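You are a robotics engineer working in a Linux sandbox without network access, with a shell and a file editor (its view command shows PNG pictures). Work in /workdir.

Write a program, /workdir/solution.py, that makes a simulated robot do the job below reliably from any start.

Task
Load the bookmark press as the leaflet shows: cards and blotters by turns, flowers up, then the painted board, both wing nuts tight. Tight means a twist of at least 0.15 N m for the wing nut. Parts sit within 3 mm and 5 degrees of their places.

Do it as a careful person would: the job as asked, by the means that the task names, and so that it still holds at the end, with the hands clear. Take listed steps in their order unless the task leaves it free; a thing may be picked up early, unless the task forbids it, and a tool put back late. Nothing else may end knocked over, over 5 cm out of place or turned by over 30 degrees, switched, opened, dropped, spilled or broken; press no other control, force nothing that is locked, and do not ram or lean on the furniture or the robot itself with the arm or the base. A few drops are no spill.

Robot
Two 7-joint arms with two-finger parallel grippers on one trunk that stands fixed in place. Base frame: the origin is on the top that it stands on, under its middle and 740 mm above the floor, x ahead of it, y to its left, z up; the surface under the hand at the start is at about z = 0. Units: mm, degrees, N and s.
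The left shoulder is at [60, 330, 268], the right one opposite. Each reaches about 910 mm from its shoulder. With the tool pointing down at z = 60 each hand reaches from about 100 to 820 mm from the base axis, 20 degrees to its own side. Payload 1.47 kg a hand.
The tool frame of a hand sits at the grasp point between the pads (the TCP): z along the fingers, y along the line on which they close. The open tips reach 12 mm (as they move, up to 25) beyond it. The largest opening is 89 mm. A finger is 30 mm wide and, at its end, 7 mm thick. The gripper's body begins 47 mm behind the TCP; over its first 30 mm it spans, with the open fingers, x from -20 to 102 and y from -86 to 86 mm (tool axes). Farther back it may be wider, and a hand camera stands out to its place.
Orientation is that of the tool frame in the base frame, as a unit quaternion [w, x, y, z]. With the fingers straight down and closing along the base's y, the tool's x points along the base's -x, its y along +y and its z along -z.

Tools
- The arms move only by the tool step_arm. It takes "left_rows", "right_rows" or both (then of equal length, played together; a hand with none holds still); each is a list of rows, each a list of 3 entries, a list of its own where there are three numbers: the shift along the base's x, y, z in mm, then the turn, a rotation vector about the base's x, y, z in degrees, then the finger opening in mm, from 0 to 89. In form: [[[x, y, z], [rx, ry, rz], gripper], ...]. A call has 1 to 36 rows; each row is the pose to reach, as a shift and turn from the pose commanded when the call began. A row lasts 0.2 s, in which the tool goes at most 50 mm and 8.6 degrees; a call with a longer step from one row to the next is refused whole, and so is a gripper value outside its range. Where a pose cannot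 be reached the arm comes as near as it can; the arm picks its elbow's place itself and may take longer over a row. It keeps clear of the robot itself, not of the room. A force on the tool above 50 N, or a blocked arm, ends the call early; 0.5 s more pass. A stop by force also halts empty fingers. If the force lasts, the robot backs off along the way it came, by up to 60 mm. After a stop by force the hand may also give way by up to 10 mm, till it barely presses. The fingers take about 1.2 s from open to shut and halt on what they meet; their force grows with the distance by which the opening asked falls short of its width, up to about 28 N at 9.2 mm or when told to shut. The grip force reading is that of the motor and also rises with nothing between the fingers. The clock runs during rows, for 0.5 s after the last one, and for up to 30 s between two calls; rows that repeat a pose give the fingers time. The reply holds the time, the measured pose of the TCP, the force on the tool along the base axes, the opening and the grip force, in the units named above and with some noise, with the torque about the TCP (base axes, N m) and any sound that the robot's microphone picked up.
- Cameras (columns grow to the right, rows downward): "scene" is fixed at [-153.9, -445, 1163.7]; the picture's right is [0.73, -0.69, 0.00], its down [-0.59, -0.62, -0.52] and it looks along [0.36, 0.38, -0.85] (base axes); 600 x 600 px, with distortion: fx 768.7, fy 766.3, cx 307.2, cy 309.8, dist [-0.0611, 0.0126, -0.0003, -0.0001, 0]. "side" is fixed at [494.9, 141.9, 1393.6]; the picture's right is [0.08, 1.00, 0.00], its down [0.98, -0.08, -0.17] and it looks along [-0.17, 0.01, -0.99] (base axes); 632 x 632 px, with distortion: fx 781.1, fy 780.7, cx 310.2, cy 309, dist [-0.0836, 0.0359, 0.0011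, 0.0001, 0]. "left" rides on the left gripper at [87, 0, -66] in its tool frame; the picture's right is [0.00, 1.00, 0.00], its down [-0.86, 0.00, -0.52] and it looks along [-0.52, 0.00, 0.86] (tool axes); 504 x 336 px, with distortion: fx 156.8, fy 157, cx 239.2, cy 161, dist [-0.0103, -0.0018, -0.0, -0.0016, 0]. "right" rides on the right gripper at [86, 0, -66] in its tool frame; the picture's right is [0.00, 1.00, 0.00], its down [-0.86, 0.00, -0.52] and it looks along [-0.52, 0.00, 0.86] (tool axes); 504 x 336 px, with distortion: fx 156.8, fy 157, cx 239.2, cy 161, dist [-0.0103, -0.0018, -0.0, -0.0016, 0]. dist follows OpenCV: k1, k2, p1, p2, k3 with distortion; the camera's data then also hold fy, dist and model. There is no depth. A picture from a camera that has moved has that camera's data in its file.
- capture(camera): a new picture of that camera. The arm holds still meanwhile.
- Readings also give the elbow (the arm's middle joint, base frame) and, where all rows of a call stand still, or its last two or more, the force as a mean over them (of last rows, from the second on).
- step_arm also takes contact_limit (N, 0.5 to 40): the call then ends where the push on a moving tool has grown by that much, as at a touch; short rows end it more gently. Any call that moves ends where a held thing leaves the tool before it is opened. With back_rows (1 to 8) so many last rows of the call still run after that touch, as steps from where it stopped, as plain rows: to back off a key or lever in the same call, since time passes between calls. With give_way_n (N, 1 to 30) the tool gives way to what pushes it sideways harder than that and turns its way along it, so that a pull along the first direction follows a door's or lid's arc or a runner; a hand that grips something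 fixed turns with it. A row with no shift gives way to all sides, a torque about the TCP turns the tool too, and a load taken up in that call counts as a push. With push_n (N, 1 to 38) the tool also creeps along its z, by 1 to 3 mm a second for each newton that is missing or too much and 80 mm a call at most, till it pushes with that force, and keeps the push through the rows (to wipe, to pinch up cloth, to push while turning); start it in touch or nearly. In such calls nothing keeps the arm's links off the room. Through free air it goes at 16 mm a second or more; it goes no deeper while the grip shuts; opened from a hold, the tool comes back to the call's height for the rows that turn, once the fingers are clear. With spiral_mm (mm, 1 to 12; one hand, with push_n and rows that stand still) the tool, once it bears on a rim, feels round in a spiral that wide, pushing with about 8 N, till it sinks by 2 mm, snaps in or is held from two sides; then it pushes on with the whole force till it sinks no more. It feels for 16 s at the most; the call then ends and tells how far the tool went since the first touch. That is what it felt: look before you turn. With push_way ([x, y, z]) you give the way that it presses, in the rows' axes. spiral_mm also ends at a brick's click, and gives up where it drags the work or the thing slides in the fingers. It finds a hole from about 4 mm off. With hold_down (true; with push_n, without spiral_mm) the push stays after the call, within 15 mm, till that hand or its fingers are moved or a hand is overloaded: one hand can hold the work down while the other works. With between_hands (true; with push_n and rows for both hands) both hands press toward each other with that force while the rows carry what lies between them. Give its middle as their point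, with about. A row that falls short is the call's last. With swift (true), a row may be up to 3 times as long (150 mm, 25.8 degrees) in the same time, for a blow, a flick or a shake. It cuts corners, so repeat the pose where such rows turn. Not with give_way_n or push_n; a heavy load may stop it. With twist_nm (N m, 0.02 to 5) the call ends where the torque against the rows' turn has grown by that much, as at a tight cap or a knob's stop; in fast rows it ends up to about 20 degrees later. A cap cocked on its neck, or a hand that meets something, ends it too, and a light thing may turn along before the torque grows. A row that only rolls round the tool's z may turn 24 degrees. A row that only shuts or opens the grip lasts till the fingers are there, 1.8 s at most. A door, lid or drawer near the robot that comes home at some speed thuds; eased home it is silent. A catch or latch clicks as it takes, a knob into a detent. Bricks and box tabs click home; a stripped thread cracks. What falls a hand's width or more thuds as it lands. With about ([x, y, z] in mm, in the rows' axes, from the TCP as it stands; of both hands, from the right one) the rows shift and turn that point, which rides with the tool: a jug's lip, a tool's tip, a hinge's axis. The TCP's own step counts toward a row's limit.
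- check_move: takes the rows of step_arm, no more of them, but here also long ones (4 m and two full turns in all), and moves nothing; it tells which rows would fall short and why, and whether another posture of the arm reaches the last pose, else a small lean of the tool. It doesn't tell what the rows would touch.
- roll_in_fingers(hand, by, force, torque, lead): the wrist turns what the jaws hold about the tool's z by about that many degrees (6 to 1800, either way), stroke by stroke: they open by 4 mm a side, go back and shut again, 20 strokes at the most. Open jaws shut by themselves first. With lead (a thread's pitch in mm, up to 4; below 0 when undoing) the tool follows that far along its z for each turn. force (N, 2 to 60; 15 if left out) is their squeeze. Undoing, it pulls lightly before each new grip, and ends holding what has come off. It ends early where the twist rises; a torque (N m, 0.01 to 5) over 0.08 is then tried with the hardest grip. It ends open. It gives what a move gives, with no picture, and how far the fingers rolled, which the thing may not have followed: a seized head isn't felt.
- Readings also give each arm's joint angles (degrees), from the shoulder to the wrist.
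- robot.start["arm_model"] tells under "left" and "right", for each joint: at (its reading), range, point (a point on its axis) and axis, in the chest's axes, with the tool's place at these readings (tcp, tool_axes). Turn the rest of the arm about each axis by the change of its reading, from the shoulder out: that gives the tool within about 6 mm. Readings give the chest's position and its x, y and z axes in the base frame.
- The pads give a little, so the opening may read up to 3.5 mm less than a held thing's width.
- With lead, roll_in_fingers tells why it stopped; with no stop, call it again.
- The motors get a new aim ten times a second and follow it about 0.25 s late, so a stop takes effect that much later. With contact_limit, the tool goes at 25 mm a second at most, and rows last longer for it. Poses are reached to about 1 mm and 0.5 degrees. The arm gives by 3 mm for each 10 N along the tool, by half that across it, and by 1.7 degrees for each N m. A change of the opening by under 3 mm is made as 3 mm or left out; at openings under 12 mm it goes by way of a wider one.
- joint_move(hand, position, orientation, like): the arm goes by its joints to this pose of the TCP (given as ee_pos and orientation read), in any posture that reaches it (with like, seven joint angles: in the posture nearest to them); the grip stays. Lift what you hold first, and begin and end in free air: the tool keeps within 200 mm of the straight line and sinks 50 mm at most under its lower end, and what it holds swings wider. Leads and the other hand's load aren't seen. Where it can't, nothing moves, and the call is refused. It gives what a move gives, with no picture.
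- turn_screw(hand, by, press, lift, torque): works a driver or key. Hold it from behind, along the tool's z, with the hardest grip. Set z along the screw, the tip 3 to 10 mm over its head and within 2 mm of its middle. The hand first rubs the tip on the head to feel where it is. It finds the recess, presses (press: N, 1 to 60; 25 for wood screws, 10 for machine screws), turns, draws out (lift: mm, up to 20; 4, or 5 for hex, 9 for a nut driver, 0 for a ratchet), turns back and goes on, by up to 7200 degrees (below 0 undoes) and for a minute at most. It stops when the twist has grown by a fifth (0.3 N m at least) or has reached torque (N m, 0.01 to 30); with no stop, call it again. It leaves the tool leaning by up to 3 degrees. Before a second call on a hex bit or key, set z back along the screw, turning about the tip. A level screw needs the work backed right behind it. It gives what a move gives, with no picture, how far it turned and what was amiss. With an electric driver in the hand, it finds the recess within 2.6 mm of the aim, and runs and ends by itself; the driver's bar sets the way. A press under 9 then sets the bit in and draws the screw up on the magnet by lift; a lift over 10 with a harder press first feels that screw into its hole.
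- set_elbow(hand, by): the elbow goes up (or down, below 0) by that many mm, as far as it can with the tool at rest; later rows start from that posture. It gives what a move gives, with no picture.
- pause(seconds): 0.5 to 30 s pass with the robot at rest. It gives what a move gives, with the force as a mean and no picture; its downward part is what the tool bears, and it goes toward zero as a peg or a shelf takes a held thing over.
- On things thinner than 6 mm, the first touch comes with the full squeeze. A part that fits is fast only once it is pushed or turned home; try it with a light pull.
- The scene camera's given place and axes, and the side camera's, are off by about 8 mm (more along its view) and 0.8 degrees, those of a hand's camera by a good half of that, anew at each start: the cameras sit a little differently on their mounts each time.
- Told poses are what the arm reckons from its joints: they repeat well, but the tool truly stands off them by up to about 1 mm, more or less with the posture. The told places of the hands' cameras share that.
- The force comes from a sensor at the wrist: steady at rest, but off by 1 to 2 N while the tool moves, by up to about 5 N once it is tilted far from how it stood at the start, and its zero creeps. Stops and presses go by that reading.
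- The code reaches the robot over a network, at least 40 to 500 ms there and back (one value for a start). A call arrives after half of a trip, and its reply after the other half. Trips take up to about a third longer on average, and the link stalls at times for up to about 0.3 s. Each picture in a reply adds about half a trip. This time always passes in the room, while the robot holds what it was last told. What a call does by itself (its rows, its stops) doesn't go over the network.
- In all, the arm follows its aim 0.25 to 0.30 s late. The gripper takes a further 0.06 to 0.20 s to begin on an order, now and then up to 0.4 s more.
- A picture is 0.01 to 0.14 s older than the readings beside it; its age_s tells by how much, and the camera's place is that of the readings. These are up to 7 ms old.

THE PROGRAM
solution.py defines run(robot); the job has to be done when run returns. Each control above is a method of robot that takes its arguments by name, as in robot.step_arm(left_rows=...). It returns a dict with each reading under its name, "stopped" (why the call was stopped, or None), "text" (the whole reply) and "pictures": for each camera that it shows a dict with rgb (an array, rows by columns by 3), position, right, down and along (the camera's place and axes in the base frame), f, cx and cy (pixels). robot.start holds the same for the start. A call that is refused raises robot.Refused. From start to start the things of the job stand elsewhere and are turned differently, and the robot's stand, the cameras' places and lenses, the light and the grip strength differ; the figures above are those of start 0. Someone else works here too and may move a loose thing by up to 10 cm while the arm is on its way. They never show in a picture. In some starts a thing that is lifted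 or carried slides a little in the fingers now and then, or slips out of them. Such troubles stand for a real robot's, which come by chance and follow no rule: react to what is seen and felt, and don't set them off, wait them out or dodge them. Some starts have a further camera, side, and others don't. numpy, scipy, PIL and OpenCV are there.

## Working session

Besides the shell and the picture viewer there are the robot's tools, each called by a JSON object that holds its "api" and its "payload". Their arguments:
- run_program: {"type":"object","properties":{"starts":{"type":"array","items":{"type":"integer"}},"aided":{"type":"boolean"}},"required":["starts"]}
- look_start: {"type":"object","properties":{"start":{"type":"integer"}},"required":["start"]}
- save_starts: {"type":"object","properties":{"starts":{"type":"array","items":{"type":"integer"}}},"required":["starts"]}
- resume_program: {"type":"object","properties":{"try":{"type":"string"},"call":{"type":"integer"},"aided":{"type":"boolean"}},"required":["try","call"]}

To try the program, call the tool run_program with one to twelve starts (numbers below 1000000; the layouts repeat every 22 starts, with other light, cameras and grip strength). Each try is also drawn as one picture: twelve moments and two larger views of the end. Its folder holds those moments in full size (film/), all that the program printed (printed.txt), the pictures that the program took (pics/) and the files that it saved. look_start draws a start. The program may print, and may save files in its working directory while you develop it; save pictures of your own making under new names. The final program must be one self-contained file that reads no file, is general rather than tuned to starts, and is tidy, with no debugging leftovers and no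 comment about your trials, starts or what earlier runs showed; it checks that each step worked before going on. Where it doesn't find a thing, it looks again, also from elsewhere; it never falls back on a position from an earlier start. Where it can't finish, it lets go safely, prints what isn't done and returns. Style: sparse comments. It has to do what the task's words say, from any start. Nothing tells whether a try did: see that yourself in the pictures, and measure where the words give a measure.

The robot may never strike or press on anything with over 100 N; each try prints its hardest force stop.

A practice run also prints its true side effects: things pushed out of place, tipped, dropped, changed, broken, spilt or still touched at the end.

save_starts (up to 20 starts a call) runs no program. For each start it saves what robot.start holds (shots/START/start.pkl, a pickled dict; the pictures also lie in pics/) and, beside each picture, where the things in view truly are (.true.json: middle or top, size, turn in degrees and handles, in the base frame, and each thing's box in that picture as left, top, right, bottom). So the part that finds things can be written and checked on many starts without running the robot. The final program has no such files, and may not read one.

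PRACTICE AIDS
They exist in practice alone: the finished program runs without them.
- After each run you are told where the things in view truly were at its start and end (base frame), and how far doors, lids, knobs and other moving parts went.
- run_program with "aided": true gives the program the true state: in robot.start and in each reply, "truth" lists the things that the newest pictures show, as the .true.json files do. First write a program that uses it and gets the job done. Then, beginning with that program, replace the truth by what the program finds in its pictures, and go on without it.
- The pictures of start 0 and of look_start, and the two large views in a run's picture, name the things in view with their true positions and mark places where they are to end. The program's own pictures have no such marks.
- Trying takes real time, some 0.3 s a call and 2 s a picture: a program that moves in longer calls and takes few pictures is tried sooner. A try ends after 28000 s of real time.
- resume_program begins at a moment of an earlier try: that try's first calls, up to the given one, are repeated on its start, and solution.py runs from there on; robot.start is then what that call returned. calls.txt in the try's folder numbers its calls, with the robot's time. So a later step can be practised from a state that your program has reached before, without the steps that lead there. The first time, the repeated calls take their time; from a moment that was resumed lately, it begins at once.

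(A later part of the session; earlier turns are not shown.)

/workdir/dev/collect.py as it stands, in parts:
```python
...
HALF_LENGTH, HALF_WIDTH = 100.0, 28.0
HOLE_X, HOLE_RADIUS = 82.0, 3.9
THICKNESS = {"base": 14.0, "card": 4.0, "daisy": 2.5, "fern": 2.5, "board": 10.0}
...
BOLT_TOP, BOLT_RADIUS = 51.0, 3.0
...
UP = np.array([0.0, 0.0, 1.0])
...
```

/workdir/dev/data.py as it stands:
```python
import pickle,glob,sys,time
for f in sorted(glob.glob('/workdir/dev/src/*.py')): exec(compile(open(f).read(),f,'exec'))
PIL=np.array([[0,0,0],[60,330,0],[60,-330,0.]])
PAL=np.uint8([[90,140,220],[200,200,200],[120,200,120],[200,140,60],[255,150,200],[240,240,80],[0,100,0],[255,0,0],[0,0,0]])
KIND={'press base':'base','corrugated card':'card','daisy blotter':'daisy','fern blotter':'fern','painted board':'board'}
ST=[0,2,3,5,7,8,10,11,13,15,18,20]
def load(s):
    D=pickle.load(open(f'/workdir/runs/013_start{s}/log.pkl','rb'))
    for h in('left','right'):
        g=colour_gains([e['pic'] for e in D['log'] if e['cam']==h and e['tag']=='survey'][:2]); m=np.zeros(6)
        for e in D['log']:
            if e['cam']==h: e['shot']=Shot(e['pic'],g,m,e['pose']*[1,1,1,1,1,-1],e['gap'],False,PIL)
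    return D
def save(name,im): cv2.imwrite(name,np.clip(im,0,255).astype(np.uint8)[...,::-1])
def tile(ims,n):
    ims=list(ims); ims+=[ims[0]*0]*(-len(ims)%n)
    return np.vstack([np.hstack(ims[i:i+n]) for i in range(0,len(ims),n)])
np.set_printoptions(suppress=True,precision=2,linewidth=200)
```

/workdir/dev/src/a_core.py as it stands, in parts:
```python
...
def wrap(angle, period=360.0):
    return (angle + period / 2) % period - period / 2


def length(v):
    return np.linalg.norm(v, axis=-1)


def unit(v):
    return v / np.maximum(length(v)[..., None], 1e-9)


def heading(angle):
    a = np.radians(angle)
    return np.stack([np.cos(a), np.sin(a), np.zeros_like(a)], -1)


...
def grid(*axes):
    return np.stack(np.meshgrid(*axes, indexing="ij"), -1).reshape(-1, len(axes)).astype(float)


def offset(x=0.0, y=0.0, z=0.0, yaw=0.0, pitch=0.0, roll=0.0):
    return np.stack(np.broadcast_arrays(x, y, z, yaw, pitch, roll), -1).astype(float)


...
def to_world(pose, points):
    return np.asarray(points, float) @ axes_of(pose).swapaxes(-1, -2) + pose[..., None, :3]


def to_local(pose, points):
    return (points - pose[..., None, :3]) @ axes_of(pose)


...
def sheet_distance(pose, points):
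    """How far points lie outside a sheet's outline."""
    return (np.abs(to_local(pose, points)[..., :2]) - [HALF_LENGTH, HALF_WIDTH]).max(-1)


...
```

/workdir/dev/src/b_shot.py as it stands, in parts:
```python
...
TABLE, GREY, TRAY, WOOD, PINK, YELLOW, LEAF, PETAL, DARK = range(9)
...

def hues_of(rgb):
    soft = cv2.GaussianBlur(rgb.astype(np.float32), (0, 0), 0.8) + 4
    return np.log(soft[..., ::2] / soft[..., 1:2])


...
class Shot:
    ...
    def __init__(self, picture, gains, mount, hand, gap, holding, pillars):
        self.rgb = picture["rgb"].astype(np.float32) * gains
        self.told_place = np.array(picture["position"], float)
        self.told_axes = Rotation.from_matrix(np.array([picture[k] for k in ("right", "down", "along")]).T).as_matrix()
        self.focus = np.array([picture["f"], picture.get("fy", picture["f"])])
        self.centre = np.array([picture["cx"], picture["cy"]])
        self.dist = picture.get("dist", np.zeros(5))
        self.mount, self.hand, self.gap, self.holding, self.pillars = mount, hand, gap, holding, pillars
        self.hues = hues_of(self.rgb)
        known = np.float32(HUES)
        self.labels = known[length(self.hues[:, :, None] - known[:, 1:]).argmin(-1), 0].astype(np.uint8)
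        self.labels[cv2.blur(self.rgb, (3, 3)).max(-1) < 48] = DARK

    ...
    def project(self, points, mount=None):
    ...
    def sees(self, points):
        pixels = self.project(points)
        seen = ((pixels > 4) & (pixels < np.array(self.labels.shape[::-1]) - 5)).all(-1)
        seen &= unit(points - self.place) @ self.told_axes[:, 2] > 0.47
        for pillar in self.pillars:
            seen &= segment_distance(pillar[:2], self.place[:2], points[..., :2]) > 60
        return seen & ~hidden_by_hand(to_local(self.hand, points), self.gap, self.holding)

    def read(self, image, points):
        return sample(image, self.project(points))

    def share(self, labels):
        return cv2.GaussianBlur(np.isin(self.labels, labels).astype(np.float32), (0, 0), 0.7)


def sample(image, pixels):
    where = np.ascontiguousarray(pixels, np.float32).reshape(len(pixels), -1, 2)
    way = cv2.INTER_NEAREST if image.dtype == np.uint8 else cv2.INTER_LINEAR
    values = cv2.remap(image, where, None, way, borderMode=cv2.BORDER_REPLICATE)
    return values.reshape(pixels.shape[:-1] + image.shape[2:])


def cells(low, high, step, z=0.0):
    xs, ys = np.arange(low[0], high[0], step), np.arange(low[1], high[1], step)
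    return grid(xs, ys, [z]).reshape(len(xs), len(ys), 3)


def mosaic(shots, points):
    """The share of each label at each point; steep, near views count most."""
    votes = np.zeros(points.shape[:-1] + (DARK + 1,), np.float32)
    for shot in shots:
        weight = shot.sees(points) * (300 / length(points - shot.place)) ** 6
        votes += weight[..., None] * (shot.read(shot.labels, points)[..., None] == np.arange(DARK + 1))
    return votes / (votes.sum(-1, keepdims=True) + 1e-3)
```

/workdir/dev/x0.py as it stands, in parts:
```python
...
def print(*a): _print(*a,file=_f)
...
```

View /workdir/dev/m0.png

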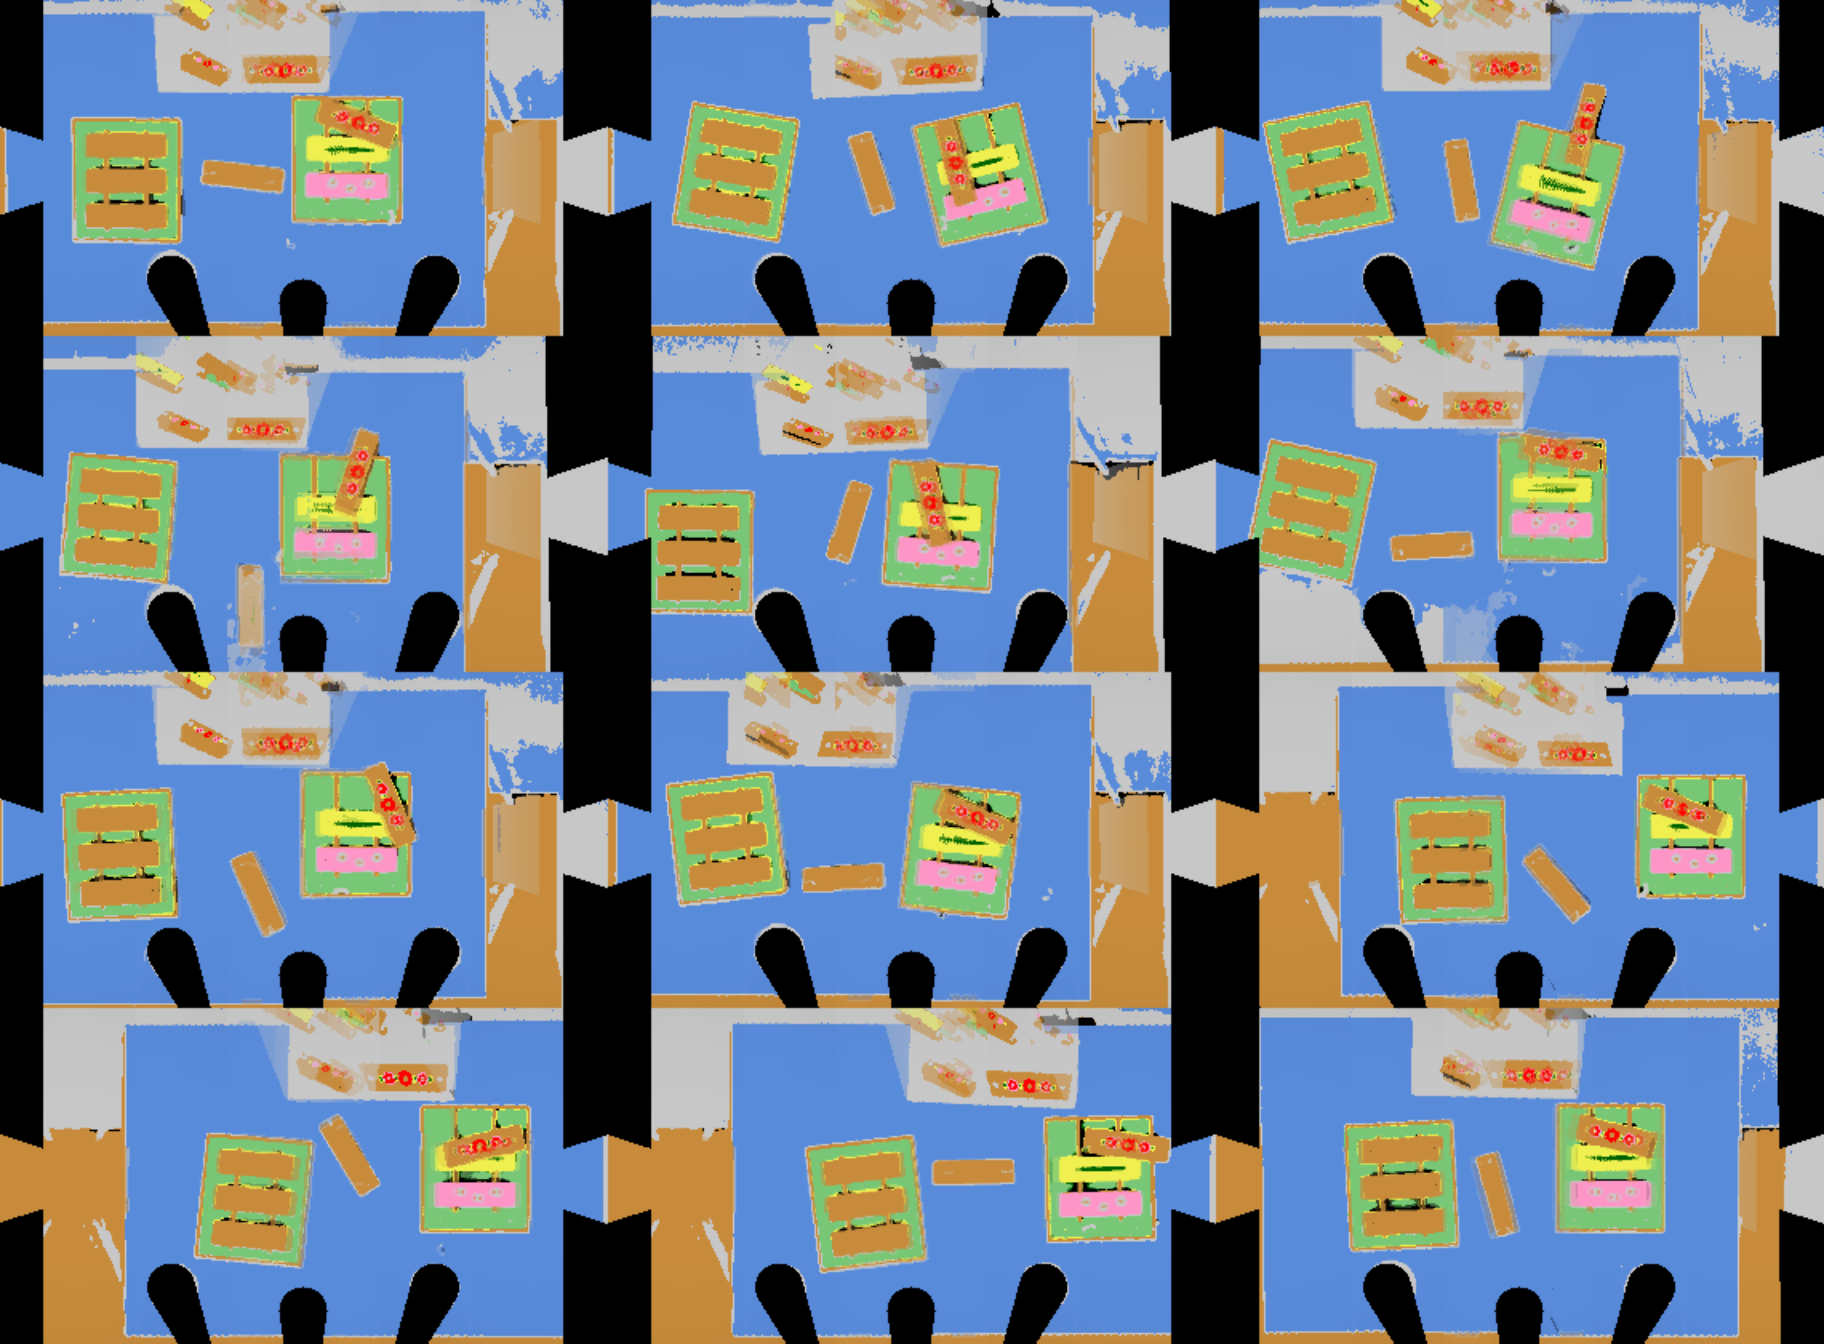

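```bash
cd /workdir && cat > dev/t1.py <<'E'
exec(open('dev/data.py').read())
A=[]
for s in ST:
    D=load(s)
    for i,e in enumerate(D['log']): A.append(((e['pic']['rgb'][:250].max(-1)>=250).mean(),s,i,e))
A.sort(key=lambda a:-a[0]); print([(round(a[0],2),a[1],a[2]) for a in A[:14]], A[0][3]['pic']['rgb'].max())
sel=A[:4]+[a for a in A if a[1]==5 and (a[2]==0 or 'base' in a[3]['tag'][0])][:4]
save('dev/m0.png',tile([x for a in sel for x in(a[3]['pic']['rgb'][:260,20:470],PAL[a[3]['shot'].labels][:260,20:470])],4))
E
python dev/t1.py
```

```text
[(np.float64(0.34), 8, 27), (np.float64(0.3), 5, 0), (np.float64(0.29), 8, 14), (np.float64(0.29), 8, 1), (np.float64(0.28), 8, 22), (np.float64(0.25), 8, 2), (np.float64(0.25), 8, 8), (np.float64(0.25), 8, 11), (np.float64(0.24), 8, 19), (np.float64(0.24), 5, 13), (np.float64(0.23), 5, 2), (np.float64(0.23), 8, 3), (np.float64(0.23), 8, 4), (np.float64(0.21), 8, 16)] 255
```

View /workdir/dev/m0.png

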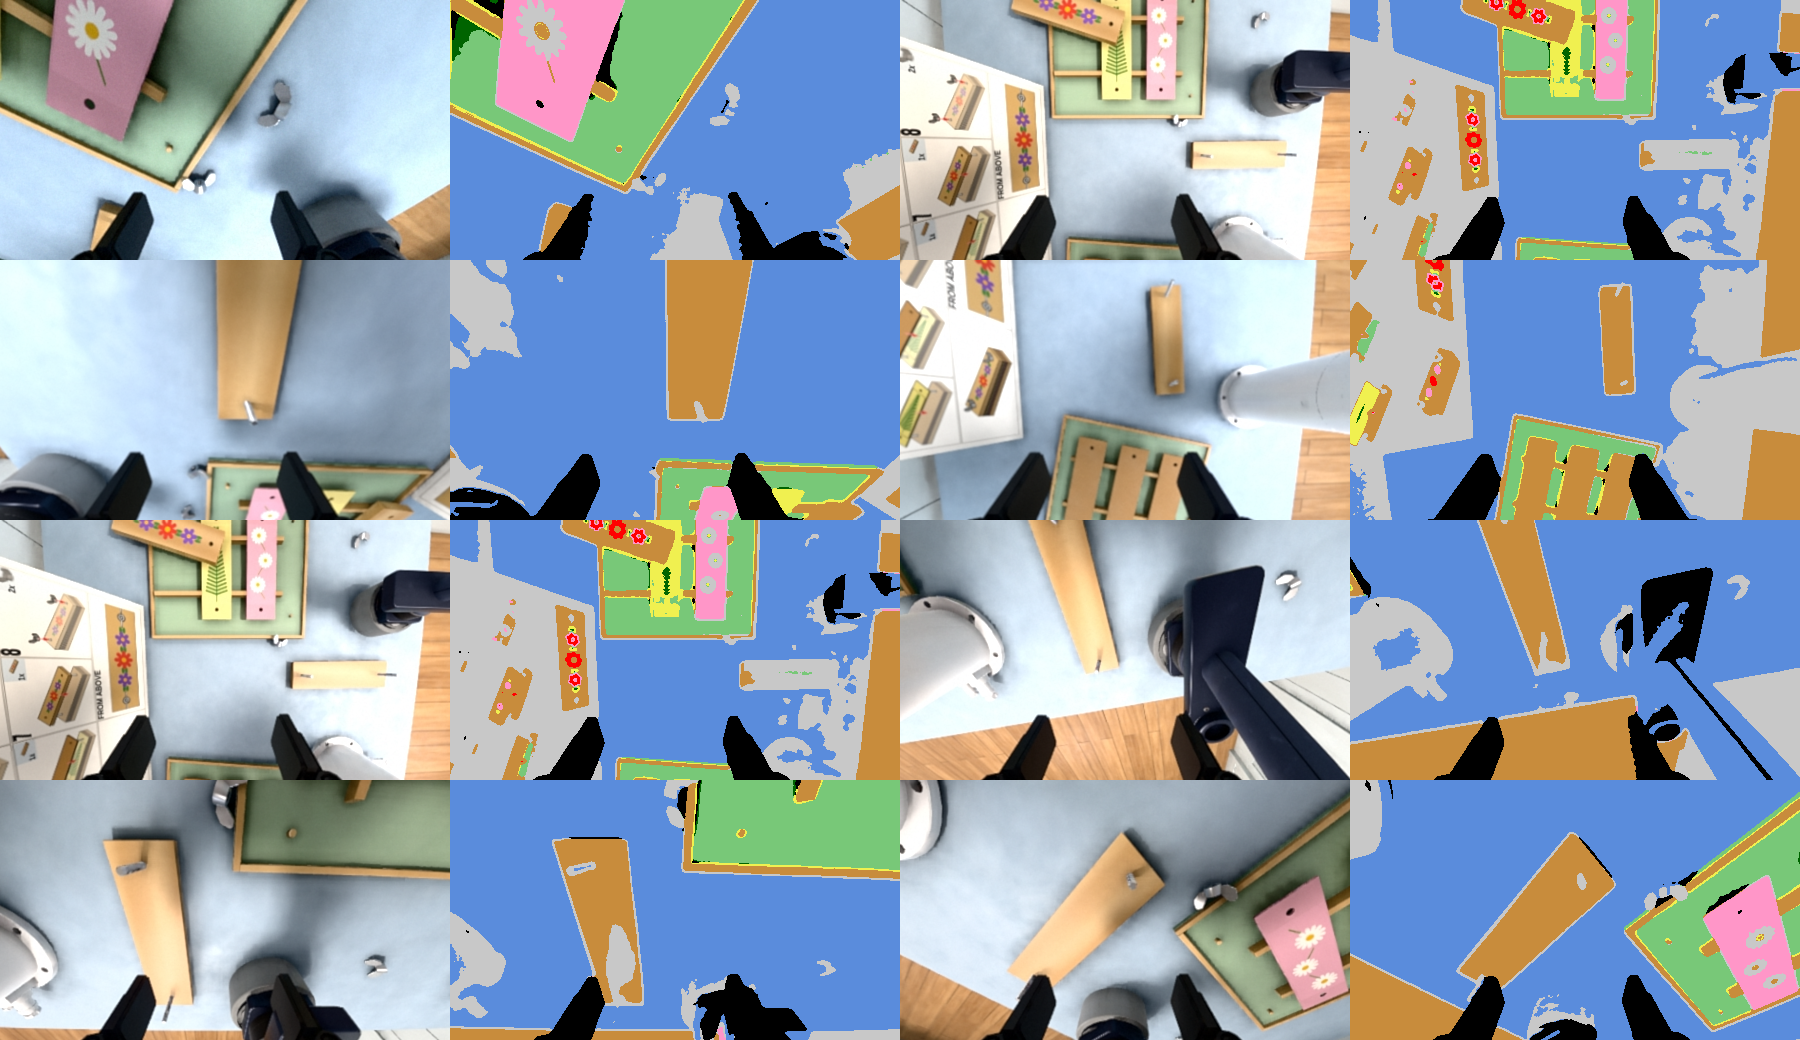

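```bash
cd /workdir && python - <<'E'
p='dev/src/b_shot.py'; s=open(p).read()
s=s.replace('''def hues_of(rgb):
    soft = cv2.GaussianBlur(rgb.astype(np.float32), (0, 0), 0.8) + 4
''','''def hues_of(rgb, gains=1):
    unclipped = np.where(rgb > 250, 1.1 * rgb, rgb).astype(np.float32)
    soft = cv2.GaussianBlur(unclipped * gains, (0, 0), 0.8) + 4
''').replace('self.hues = hues_of(self.rgb)','self.hues = hues_of(picture["rgb"], gains)')
open(p,'w').write(s)
E
cat > dev/src/c_sheet.py <<'E'


# ---------------------------------------------------------------- seeing sheets

GROUND = {"base": [WOOD], "card": [WOOD], "daisy": [PINK], "fern": [YELLOW], "board": [WOOD]}
MOTIF = {"base": [WOOD], "card": [WOOD], "daisy": [PINK, GREY], "fern": [YELLOW, LEAF], "board": [PETAL, PINK]}
PLAIN_PARTS = np.vstack([grid(np.arange(-92, 93, 8), [-22, 22], [0]), grid([-93, 93], [-14, -8, 8, 14], [0])])
MIDDLE_PART = grid(np.arange(-48, 49, 4), [-8, -4, 0, 4, 8], [0])
LOOSE = np.array([20.0, 20, 8, 10, 5, 3])
FLAT = np.array([20.0, 20, 0.2, 10, 0.1, 0.1])


def window_mean(image, window):
    return cv2.filter2D(image, -1, window.astype(np.float32) / window.sum(), borderType=cv2.BORDER_CONSTANT)


def spot_sheets(shots, kind, top, low, high, count):
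    """Rough poses of the patches that look most like a sheet of this kind."""
    points = cells(low, high, 4, top)
    seen = mosaic(shots, points)
    ground, motif = seen[..., GROUND[kind]].sum(-1), seen[..., MOTIF[kind]].sum(-1)
    patch = cells((-116, -116), (117, 117), 4)
    yaws = np.arange(0, 180, 4.0)
    scores = []
    for yaw in yaws:
        out = sheet_distance(offset(yaw=yaw), patch)
        middle = (out < -18) & (length(patch) < 50)
        scores.append(window_mean(np.maximum(ground, motif), out < 0) + window_mean(motif, middle)
                      - window_mean(ground + seen[..., GREY], (out > 3) & (out < 13)))
    best, turned = np.max(scores, 0), yaws[np.argmax(scores, 0)]
    found = []
    while len(found) < count and best.max() > 0.75:
        k = np.unravel_index(best.argmax(), best.shape)
        found.append(offset(*points[k], turned[k]))
        best[sheet_distance(found[-1], points) < 22] = 0
    return found


def sheet_outline(eye, depth):
    """Points, tangents and outward normals of a sheet's silhouette, seen from the eye."""
    sides, ends = grid(np.arange(-96, 97, 4), [-1, 1], [0]), grid([-1, 1], np.arange(-24, 25, 2), [0])
    points = np.vstack([sides * [1, HALF_WIDTH, 0], ends * [HALF_LENGTH, 1, 0]])
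    normals = np.vstack([sides * [0, 1, 0], ends * [1, 0, 0]])
    points[((eye - points) * normals).sum(1) > 0, 2] = -depth
    return points, np.cross(UP, normals), normals


def bolt_outline(eye, height):
    """The same for both bolts, as far as they show against the sheet; the normals point into them."""
    ring = heading(np.arange(0, 360, 20.0))
    parts = []
    for foot in grid([-HOLE_X, HOLE_X], [0], [0]):
        away = unit((foot - eye) * [1, 1, 0])
        parts += [(foot + BOLT_RADIUS * n + height * UP, np.cross(UP, n), -n) for n in ring[ring @ away > 0]]
        parts += [(foot + BOLT_RADIUS * n + z * UP, away + UP, -n)
                  for n in (np.cross(UP, away), np.cross(away, UP)) for z in np.linspace(3, height, 12)]
    points, tangents, normals = np.moveaxis(parts, 1, 0)
    behind = eye + (points - eye) * (eye[2] / (eye[2] - points[:, 2:]))
    keep = sheet_distance(offset(), behind) < -3
    return points[keep], tangents[keep], normals[keep]


def find_edges(shot, ground, pose, outline, reach):
    """Where the ground colour ends along each normal: model points, pixels, pixel normals, number sought."""
    points, tangents, normals = outline
    seen = shot.sees(to_world(pose, points))
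    if not seen.any():
        return points[:0], np.zeros((0, 2)), np.zeros((0, 2)), 0
    pixels, ahead, beyond = (shot.project(to_world(pose, (points + 0.2 * way)[seen])) for way in (0, tangents, normals))
    across = unit(ahead - pixels)[:, ::-1] * [1, -1]
    across *= np.sign(((beyond - pixels) * across).sum(1, keepdims=True))
    steps = np.arange(-reach, reach + 0.1, 0.5)
    line = pixels[:, None] + steps[:, None] * across[:, None]
    drop = sample(ground, line - 1.5 * across[:, None]) - sample(ground, line + 1.5 * across[:, None])
    edges = pixels + steps[(drop * (1 - 0.3 * np.abs(steps) / reach)).argmax(1), None] * across
    fine = np.arange(-2.5, 2.6, 0.5)
    for _ in range(3):
        colours = sample(shot.rgb, edges[:, None] + fine[:, None] * across[:, None])
        outer, contrast = colours[:, -1], colours[:, 0] - colours[:, -1]
        # leave out the outer colour's own direction, so that shadows beside the edge don't count
        contrast -= outer * ((contrast * outer).sum(1) / ((outer ** 2).sum(1) + 2000))[:, None]
        level = (colours - outer[:, None]) @ unit(contrast)[:, :, None]
        inside = np.clip(level / np.maximum(level[:, :1], 1), 0, 1)
        edges += (0.5 * inside.sum(1) - 2.75) * across
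    good = (drop.max(1) > 0.4) & (level[:, 0, 0] > 9)
    return points[seen][good], edges[good], across[good], seen.sum()


def fit_outline(shots, kind, guess, outline, size, freedom, reaches, calibrate=False):
    """Fits a pose, and perhaps the camera's mount, to edges. Also gives the share of edges that agree."""
    grounds = [shot.share(GROUND[kind]) for shot in shots]
    spread = np.r_[freedom, 0.3, [5, 5, 5, 0.6, 0.6, 0.6] if calibrate else []]
    prior = np.r_[guess, np.zeros(len(spread) - 6)]
    state = np.r_[guess, 0, shots[0].mount if calibrate else []]

    def misses(x):
        return np.concatenate([((shot.project(to_world(x[:6], points), x[7:] if calibrate else None) - edges)
                                * across).sum(1) + x[6] for shot, (points, edges, across, _) in zip(shots, found)])

    for reach in reaches:
        found = [find_edges(shot, ground, state[:6], outline(to_local(state[:6], shot.place)[0], size), reach)
                 for shot, ground in zip(shots, grounds)]
        for scale in (reach, reach / 3, reach / 6):
            weights = 1 / np.hypot(1, misses(state) / scale)
            state = optimize.least_squares(lambda x: np.r_[weights * misses(x), (x - prior) / spread],
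                                           state, method="lm", xtol=1e-5, ftol=1e-3).x
        if calibrate:
            shots[0].mount[:] = state[7:]
    return state[:6], (np.abs(misses(state)) < 0.8).sum() / max(sum(f[3] for f in found), 20)


def colour_share(shots, labels, points):
    seen = mosaic(shots, points)
    return seen[:, labels].sum() / max(seen[:, :DARK].sum(), 0.3 * len(points))


def fit_sheet(shots, kind, guess, depth, freedom=LOOSE, calibrate=False):
    """The pose of a sheet near the guess, or None if there is none."""
    pose, agreeing = fit_outline(shots, kind, guess, sheet_outline, depth, freedom, (14, 8, 4, 2.5), calibrate)
    plain = colour_share(shots, GROUND[kind], to_world(pose, PLAIN_PARTS))
    motif = colour_share(shots, MOTIF[kind], to_world(pose, MIDDLE_PART))
    return pose if agreeing > 0.45 and plain > 0.65 and motif > (0.3 if kind == "board" else 0.6) else None
E
cat > dev/t2.py <<'E'
exec(open('dev/data.py').read())
def tp(t): return offset(*t['centre'][:2],14 if 'base' in t['name'] else t['centre'][2]+THICKNESS[KIND[t['name']]]/2,t['yaw'])
def err(p,t): d=p-tp(t); d[3]=wrap(d[3],180); return d.round(1)
for s in ST:
    D=load(s); sh=[e['shot'] for e in D['log'] if e['tag']=='survey']; T=[t for t in D['truth'] if t['name'] in KIND]
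    t0=time.time();o=[]
    for kind,top,n in(('base',14,5),('card',22,5),('board',30,2),('daisy',20,2),('fern',20,2)):
        f=spot_sheets(sh,kind,top,(-80,-760),(700,760),n)
        def nm(p):
            t=min(T,key=lambda t:length(p[:2]-t['centre'][:2])); return KIND[t['name']][:2]+'%d'%length(p[:2]-t['centre'][:2])
        o.append(kind+':'+','.join(nm(p) for p in f))
    print(s,round(time.time()-t0,1),*o)
    for h in('left','right'):
        t=[t for t in T if 'base' in t['name']][0]
        v=[e['shot'] for e in D['log'] if e['cam']==h and e['shot'].sees(to_world(tp(t),PLAIN_PARTS)).mean()>.7 and length(e['shot'].place-t['centre'])<380]
        t0=time.time();p,a=fit_outline(v,'base',tp(t)+[3,-3,0,2,0,0],sheet_outline,14,FLAT,(14,8,4,2.5),True);t0=time.time()-t0
        b,ab=fit_outline(v,'base',p,bolt_outline,37,np.array([1,1,.01,.7,.01,.01]),(3,2))
        one=np.array([fit_outline([k],'base',p,sheet_outline,14,FLAT,(4,2.5))[0]-p for k in v])
        print('   ',h,len(v),round(t0,1),err(p,t)[:4],round(a,2),v[0].mount,'bolts',(b-p)[[0,1,3]],round(ab,2),'single',np.abs(one[:,[0,1,3]]).max(0))
E
python dev/t2.py
```

```text
0 3.2 base:ca3,ca3,ca2,ba3,ba381 card:ca3,ca5,ca3,ba3,ba373 board:da18,bo4 daisy:da2,bo610 fern:fe0
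    left 3 0.1 [ 0.4 -1.  -0.   0.3] 0.98 [ 1.11 -0.04 -2.39  0.45  0.3  -0.05] bolts [-0.56  0.06  0.04] 0.7 single [0.13 1.66 0.09]
    right 3 0.1 [-0.7 -0.8  0.   0.5] 0.96 [ 0.78 -6.31  3.71 -0.41 -0.21 -0.06] bolts [0.06 0.23 0.14] 0.86 single [0.08 0.2  0.1 ]
2 3.3 base:ca4,ca4,ca6,ba5,da478 card:ca2,ca4,ca2,da318,ba5 board:bo4,da13 daisy:da552,da1 fern:fe43
    left 4 0.2 [1.2 0.1 0.  0.3] 0.88 [ 2.63  1.49 -1.43 -0.16 -0.38  0.62] bolts [ 0.02 -0.1   0.02] 0.88 single [0.12 0.65 0.09]
    right 4 0.2 [0.1 1.8 0.  0.1] 0.89 [-3.14 -1.07 -2.91  0.66  0.09 -0.17] bolts [-0.01 -0.19  0.01] 0.96 single [0.43 0.18 0.39]
3 3.2 base:ca2,ca3,ca2,ba3,da535 card:ca5,ca2,ca3,ba3,ca309 board:da10,bo2 daisy:da3,bo577 fern:fe2
    left 4 0.2 [ 1.4 -0.6  0.   0.2] 0.95 [ 3.18 -1.1  -2.53 -0.06 -0.36 -0.45] bolts [0.01 0.27 0.12] 0.78 single [0.28 0.16 0.14]
    right 3 0.1 [1.5 1.7 0.  0.7] 0.94 [-2.21 -2.84  5.07 -0.4   0.41 -0.56] bolts [ 0.13 -0.39 -0.  ] 1.0 single [0.05 0.1  0.08]
5 3.2 base:ca7,ca6,ca5,da516,bo303 card:ca7,ca8,ca10,da519,bo299 board:da8,bo4 daisy:da7,bo477 fern:fe52,fe72
    left 3 0.1 [ 2.6  1.3 -0.  -0.1] 0.86 [ 6.96 -1.31 -7.48 -0.6  -0.68  0.53] bolts [-0.54 -1.17 -0.19] 0.76 single [0.31 0.2  0.27]Traceback (most recent call last):
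  File "/workdir/dev/t2.py", line 16, in <module>
    t0=time.time();p,a=fit_outline(v,'base',tp(t)+[3,-3,0,2,0,0],sheet_outline,14,FLAT,(14,8,4,2.5),True);t0=time.time()-t0
                       ~~~~~~~~~~~^^^^^^^^^^^^^^^^^^^^^^^^^^^^^^^^^^^^^^^^^^^^^^^^^^^^^^^^^^^^^^^^^^^^^^^
  File "/workdir/dev/src/c_sheet.py", line 94, in fit_outline
    state = np.r_[guess, 0, shots[0].mount if calibrate else []]
                            ~~~~~^^^
IndexError: list index out of range
```

```bash
cd /workdir && python - <<'E'
p='dev/src/c_sheet.py'; s=open(p).read()
s=s.replace('"board": [PETAL, PINK]}','"board": [PETAL]}')
s=s.replace('''        scores.append(window_mean(np.maximum(ground, motif), out < 0) + window_mean(motif, middle)
                      - window_mean(ground + seen[..., GREY], (out > 3) & (out < 13)))
''','''        scores.append(window_mean(ground, (out < 0) & (out > -14)) * window_mean(around, (out > 3) & (out < 13))
                      * np.minimum(1, window_mean(motif, middle) / MOTIF_SHARE[kind]))
''').replace('''    patch = cells(''','''    around = 1 - ground - seen[..., GREY] - (kind == "base") * seen[..., TRAY] / 2
    patch = cells(''').replace('best.max() > 0.75','best.max() > 0.3').replace('''PLAIN_PARTS =''','''MOTIF_SHARE = {"base": 1.0, "card": 1.0, "daisy": 0.8, "fern": 0.8, "board": 0.3}
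PLAIN_PARTS =''').replace('(0.3 if kind == "board" else 0.6)','0.6 * MOTIF_SHARE[kind]')
open(p,'w').write(s)
p='dev/t2.py'; s=open(p).read()
s=s.replace("        t0=time.time();p,a=","        if len(v)<2: continue\n        t0=time.time();p,a=").replace("for s in ST:","ims=[]\nfor s in ST:")
s+='''        k=v[-2]; c=k.project(p[None,:3])[0].astype(int); Z=3; im=cv2.resize(k.rgb,None,fx=Z,fy=Z,interpolation=cv2.INTER_CUBIC)
        for ol,sz,pp in((sheet_outline,14,p),(bolt_outline,37,b)):
            o=ol(to_local(pp,k.place)[0],sz); f=find_edges(k,k.share([WOOD]),pp,o,2.5)
            for q,col in((k.project(to_world(pp,o[0])),(0,0,255)),(f[1],(255,0,0))):
                for u in q: cv2.circle(im,tuple(((u+.5)*Z-.5).round().astype(int).tolist()),0,col,-1)
        e=min(to_world(p,[[70,0,0],[-70,0,0]]),key=lambda e:length(e-k.place)+1000*~k.sees(e[None])[0])
        ims.append(cv2.getRectSubPix(im.clip(0,255).astype(np.uint8),(300,300),tuple((k.project(e[None])[0]*Z).tolist())))
save('dev/m0.png',tile(ims[:18],6))
'''
open(p,'w').write(s)
E
python dev/t2.py
```

```text
0 3.2 base:ba3,ca3,ca2,ca3,da442 card:ca3,ca5,ca3,ba3,ca291 board:bo4 daisy:da2 fern:fe0
    left 3 0.1 [ 0.4 -1.  -0.   0.3] 0.98 [ 1.11 -0.04 -2.39  0.45  0.3  -0.05] bolts [-0.56  0.06  0.04] 0.7 single [0.13 1.66 0.09]
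    right 3 0.1 [-0.7 -0.8  0.   0.5] 0.96 [ 0.78 -6.31  3.71 -0.41 -0.21 -0.06] bolts [0.06 0.23 0.14] 0.86 single [0.08 0.2  0.1 ]
2 3.2 base:ba5,ca4,ca6,ca7,da449 card:ca2,ca4,ca2,ba5,da441 board:bo8 daisy:da1 fern:fe5
    left 4 0.2 [1.2 0.1 0.  0.3] 0.88 [ 2.63  1.49 -1.43 -0.16 -0.38  0.62] bolts [ 0.02 -0.1   0.02] 0.88 single [0.12 0.65 0.09]
    right 4 0.2 [0.1 1.8 0.  0.1] 0.89 [-3.14 -1.07 -2.91  0.66  0.09 -0.17] bolts [-0.01 -0.19  0.01] 0.96 single [0.43 0.18 0.39]
3 3.2 base:ba3,ca2,ca3,ca2,da429 card:ca2,ca5,ca3,ba3,bo48 board:bo2 daisy:da3 fern:fe2
    left 4 0.2 [ 1.4 -0.6  0.   0.2] 0.95 [ 3.18 -1.1  -2.53 -0.06 -0.36 -0.45] bolts [0.01 0.27 0.12] 0.78 single [0.28 0.16 0.14]
    right 3 0.1 [1.5 1.7 0.  0.7] 0.94 [-2.21 -2.84  5.07 -0.4   0.41 -0.56] bolts [ 0.13 -0.39 -0.  ] 1.0 single [0.05 0.1  0.08]
5 3.3 base:ca5,ca6,ca7,bo303,ba16 card:ca7,ca8,ca10,bo300 board:bo4 daisy:da7 fern:fe5
    left 3 0.1 [ 2.6  1.3 -0.  -0.1] 0.86 [ 6.96 -1.31 -7.48 -0.6  -0.68  0.53] bolts [-0.54 -1.17 -0.19] 0.76 single [0.31 0.2  0.27]
7 3.2 base:ba6,ca3,ca2,ca4,fe342 card:ca4,ca5,ca2,ba6,fe342 board:bo5 daisy:da4 fern:fe66
    left 5 0.2 [-0.3 -0.1  0.  -0.1] 0.91 [ 1.14 -2.17 -3.63 -0.12 -0.03  0.01] bolts [ 0.08  0.13 -0.11] 0.93 single [0.77 0.59 0.25]
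    right 2 0.1 [ 8.5 -2.9 -0.  -0.1] 0.98 [-3.98 -4.68 -3.48 -0.28 -0.92 -0.9 ] bolts [-0.01 -0.24 -0.11] 0.96 single [0.16 0.1  0.28]
8 3.3 base:ba2,ca2,ca5,ca5,bo336 card:ca4,ca4,ca2,ba5,bo338 board:bo11 daisy:da6 fern:fe8
    left 2 0.1 [-1.5  0.7  0.   0.1] 0.98 [ 0.07  1.14  3.75  0.19  0.48 -0.4 ] bolts [ 0.16 -0.29  0.06] 0.77 single [0.03 0.01 0.03]
    right 2 0.1 [ 4.3 -2.3 -0.   0.4] 0.95 [ 1.11 -3.01 -5.08  0.15  0.87 -0.12] bolts [ 0.53 -0.13 -0.03] 1.0 single [0.04 0.07 0.03]
10 3.3 base:ba3,ca4,ca9,ca7,da551 card:ca3,ca4,ca5,ba3,da518 board:bo6 daisy:da5 fern:fe3
    left 3 0.1 [-0.  -0.5  0.  -0.7] 0.98 [ 0.95 -5.18  8.93  0.45 -0.57  0.01] bolts [ 0.65 -0.07  0.16] 0.77 single [0.25 0.04 0.11]
    right 3 0.1 [-1.2  0.7  0.  -0.3] 0.94 [ 2.8  -3.34 -2.01  0.01  0.08 -0.02] bolts [-0.07 -0.41 -0.04] 0.99 single [0.06 0.1  0.05]
11 3.3 base:ba3,ca4,ca3,ca3,da408 card:ca5,ca4,ca3,ba6,da408 board:bo2 daisy:da2 fern:fe5
    left 3 0.1 [ 0.  -0.8 -0.  -0.7] 0.98 [-1.55  3.63 -5.88 -0.28  0.05 -0.07] bolts [-0.03 -0.09 -0.02] 0.75 single [0.1  0.55 0.16]
    right 2 0.1 [ 0.7 -6.1  0.  -0.6] 0.95 [-0.57 -6.02  3.08  0.13  0.43 -0.57] bolts [ 0.36 -0.08  0.26] 1.0 single [0.05 0.07 0.04]
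13 3.3 base:ba1,ca7,ca5,ca5,ca479 card:ca5,ca4,ca8,ba3,ca460 board:bo9 daisy:da5 fern:fe11
    left 3 0.1 [-0.2 -0.7  0.  -0.9] 0.94 [ 2.52  6.59  1.47  0.85 -0.56  0.33] bolts [-0.05 -0.09  0.32] 0.75 single [0.21 0.23 0.12]
    right 3 0.1 [ 0.7  1.  -0.  -0.8] 0.95 [ 0.03  0.7  -5.24  0.51  1.2  -0.19] bolts [ 0.31 -0.28 -0.12] 0.7 single [0.28 0.19 0.12]
15 3.3 base:ba1,ca11,ca10,ca8,ca498 card:ca8,ca5,ca8,ba1,ca494 board:bo2 daisy:da2 fern:fe11
    left 2 0.1 [ 6.6  5.7 -0.   0.3] 1.0 [ 1.2   0.94 -3.11 -0.33 -0.4  -0.03] bolts [-0.97  0.08  0.13] 0.86 single [0.03 0.01 0.05]
    right 3 0.1 [-1.  -0.3 -0.  -0.3] 0.77 [ 0.06 -0.53  5.19  0.34 -0.2   0.12] bolts [ 0.29 -0.54  0.4 ] 0.81 single [0.66 0.19 0.1 ]
18 3.3 base:ba2,ca9,ca9,ca7,ca525 card:ca7,ca6,ba2,ca7,ca520 board:bo4 daisy:da3 fern:fe2
    left 2 0.1 [ 1.4  4.1  0.  -0.4] 0.96 [-1.61 -1.69  0.42 -0.08 -0.6  -0.6 ] bolts [ 0.34  0.08 -0.36] 0.94 single [0.07 0.05 0.04]
    right 3 0.1 [-0.2  1.6 -0.  -0. ] 0.97 [ 3.62 -1.25 -2.13 -0.24 -0.26  0.08] bolts [-0.46  0.07  0.07] 0.54 single [0.05 1.74 0.06]
20 3.3 base:ba6,ca10,ca6,ca366,ca10 card:ca10,ca11,ca10,ba6,ca362 board:bo5 daisy:da3 fern:fe2
    left 5 0.2 [-0.6 -1.7 -0.  -0.3] 0.94 [-0.41  8.01  5.74  0.53  0.64  0.36] bolts [0.42 0.07 0.01] 0.88 single [0.54 0.49 0.08]
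    right 4 0.2 [-1.3  1.2  0.  -0.6] 0.82 [ 1.28  0.68  8.72 -0.09 -0.5   0.05] bolts [-0.19 -0.28 -0.01] 0.87 single [0.63 1.08 0.13]
```

View /workdir/dev/m0.png

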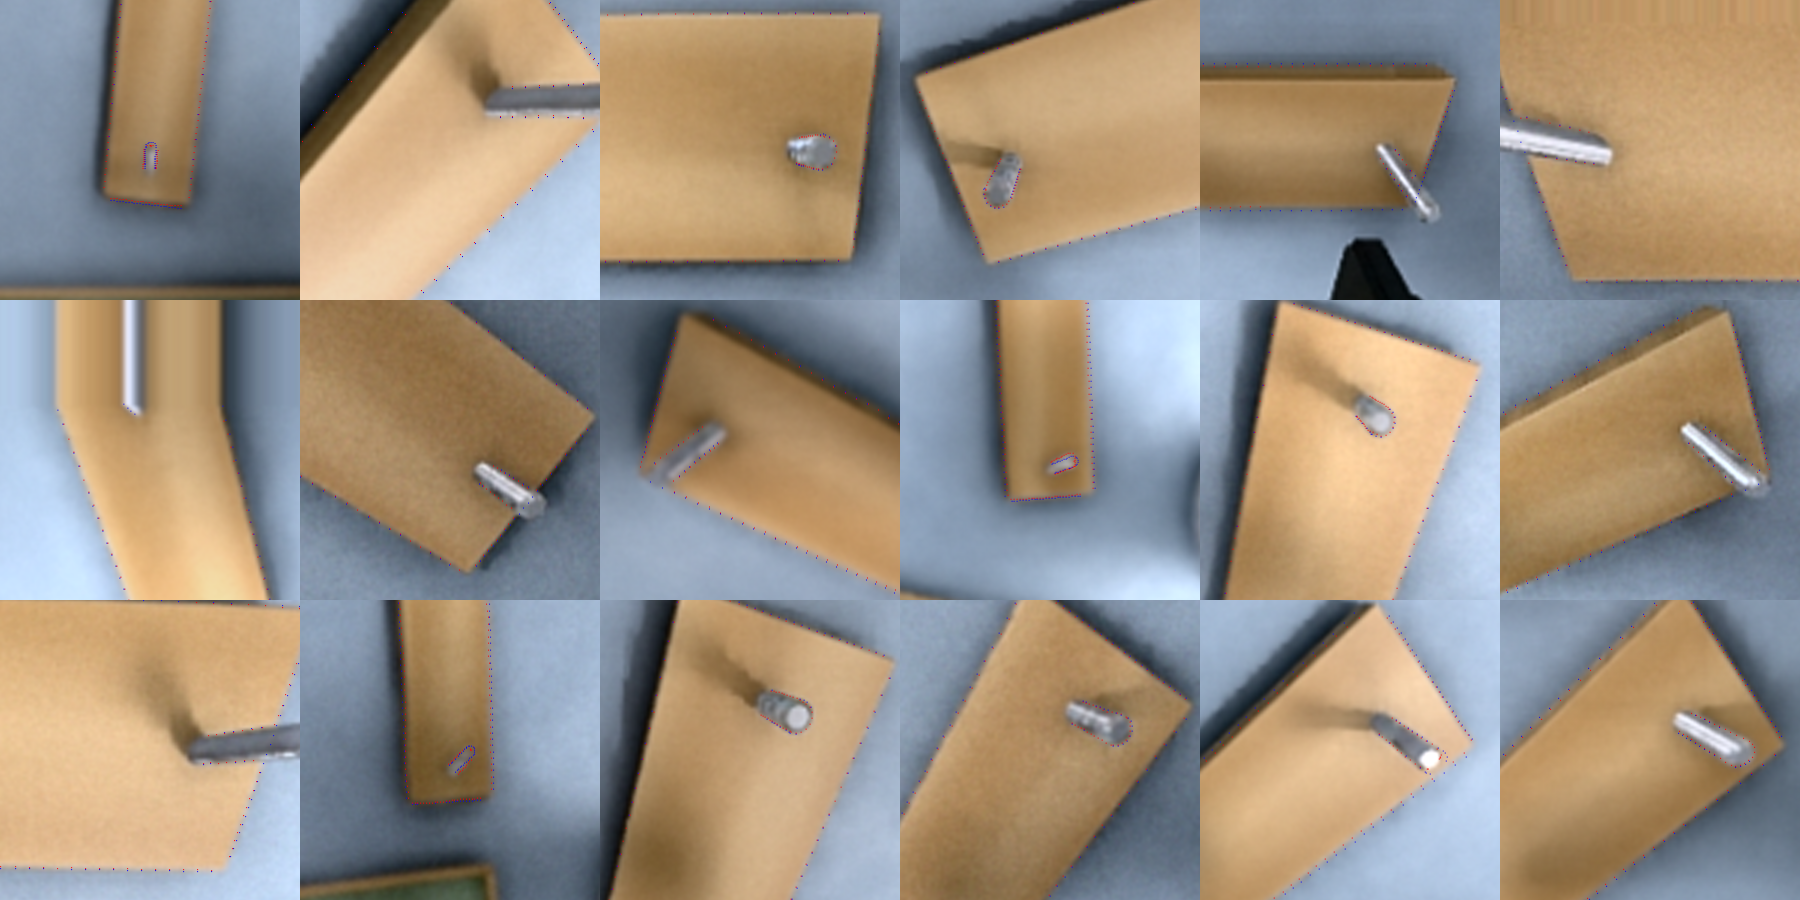

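```bash
cd /workdir && cat > dev/t3.py <<'E'
exec(open('dev/data.py').read())
ims=[];N=[]
for s in ST:
    D=load(s); T=[t for t in D['truth'] if t['name'] in KIND]
    for h in('left','right'):
        t=[t for t in T if 'base' in t['name']][0]; p=offset(*t['centre'][:2],14,t['yaw'])
        v=[e['shot'] for e in D['log'] if e['cam']==h and e['shot'].sees(to_world(p,PLAIN_PARTS)).mean()>.5 and length(e['shot'].place-t['centre'])<450]
        if v: fit_outline(v,'base',p,sheet_outline,14,np.array([.4,.4,.1,.3,.1,.1]),(14,8,4,2.5),True)
    for t in D['truth']:
        if 'nut' not in t['name']: continue
        c=np.array(t['centre']); 
        v=[e['shot'] for e in D['log'] if e['shot'].sees(c+grid([-14,14],[-14,14],[0])).all() and length(e['shot'].place-c)<230]
        v.sort(key=lambda k:length(k.place-c)); v=v[:3]
        sv=[e['shot'] for e in D['log'] if e['tag']=='survey']
        if len(v)>1: N.append((s,t,v,sv))
        for k in v[:2]:
            z=length(k.place-c)/40
            u=k.project(c[None])[0]; im=cv2.warpAffine(k.rgb,np.array([[z,0,100-z*u[0]],[0,z,100-z*u[1]]]),(200,200),flags=cv2.INTER_CUBIC)
            cv2.putText(im:=im.clip(0,255).astype(np.uint8),f"{s} {t['tilt']}",(2,12),0,.45,(255,0,0)); ims.append(im)
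pickle.dump(N,open('dev/nuts.pkl','wb'));print(len(N))
save('dev/m0.png',tile(ims,9))
E
python dev/t3.py
```

```text
21
```

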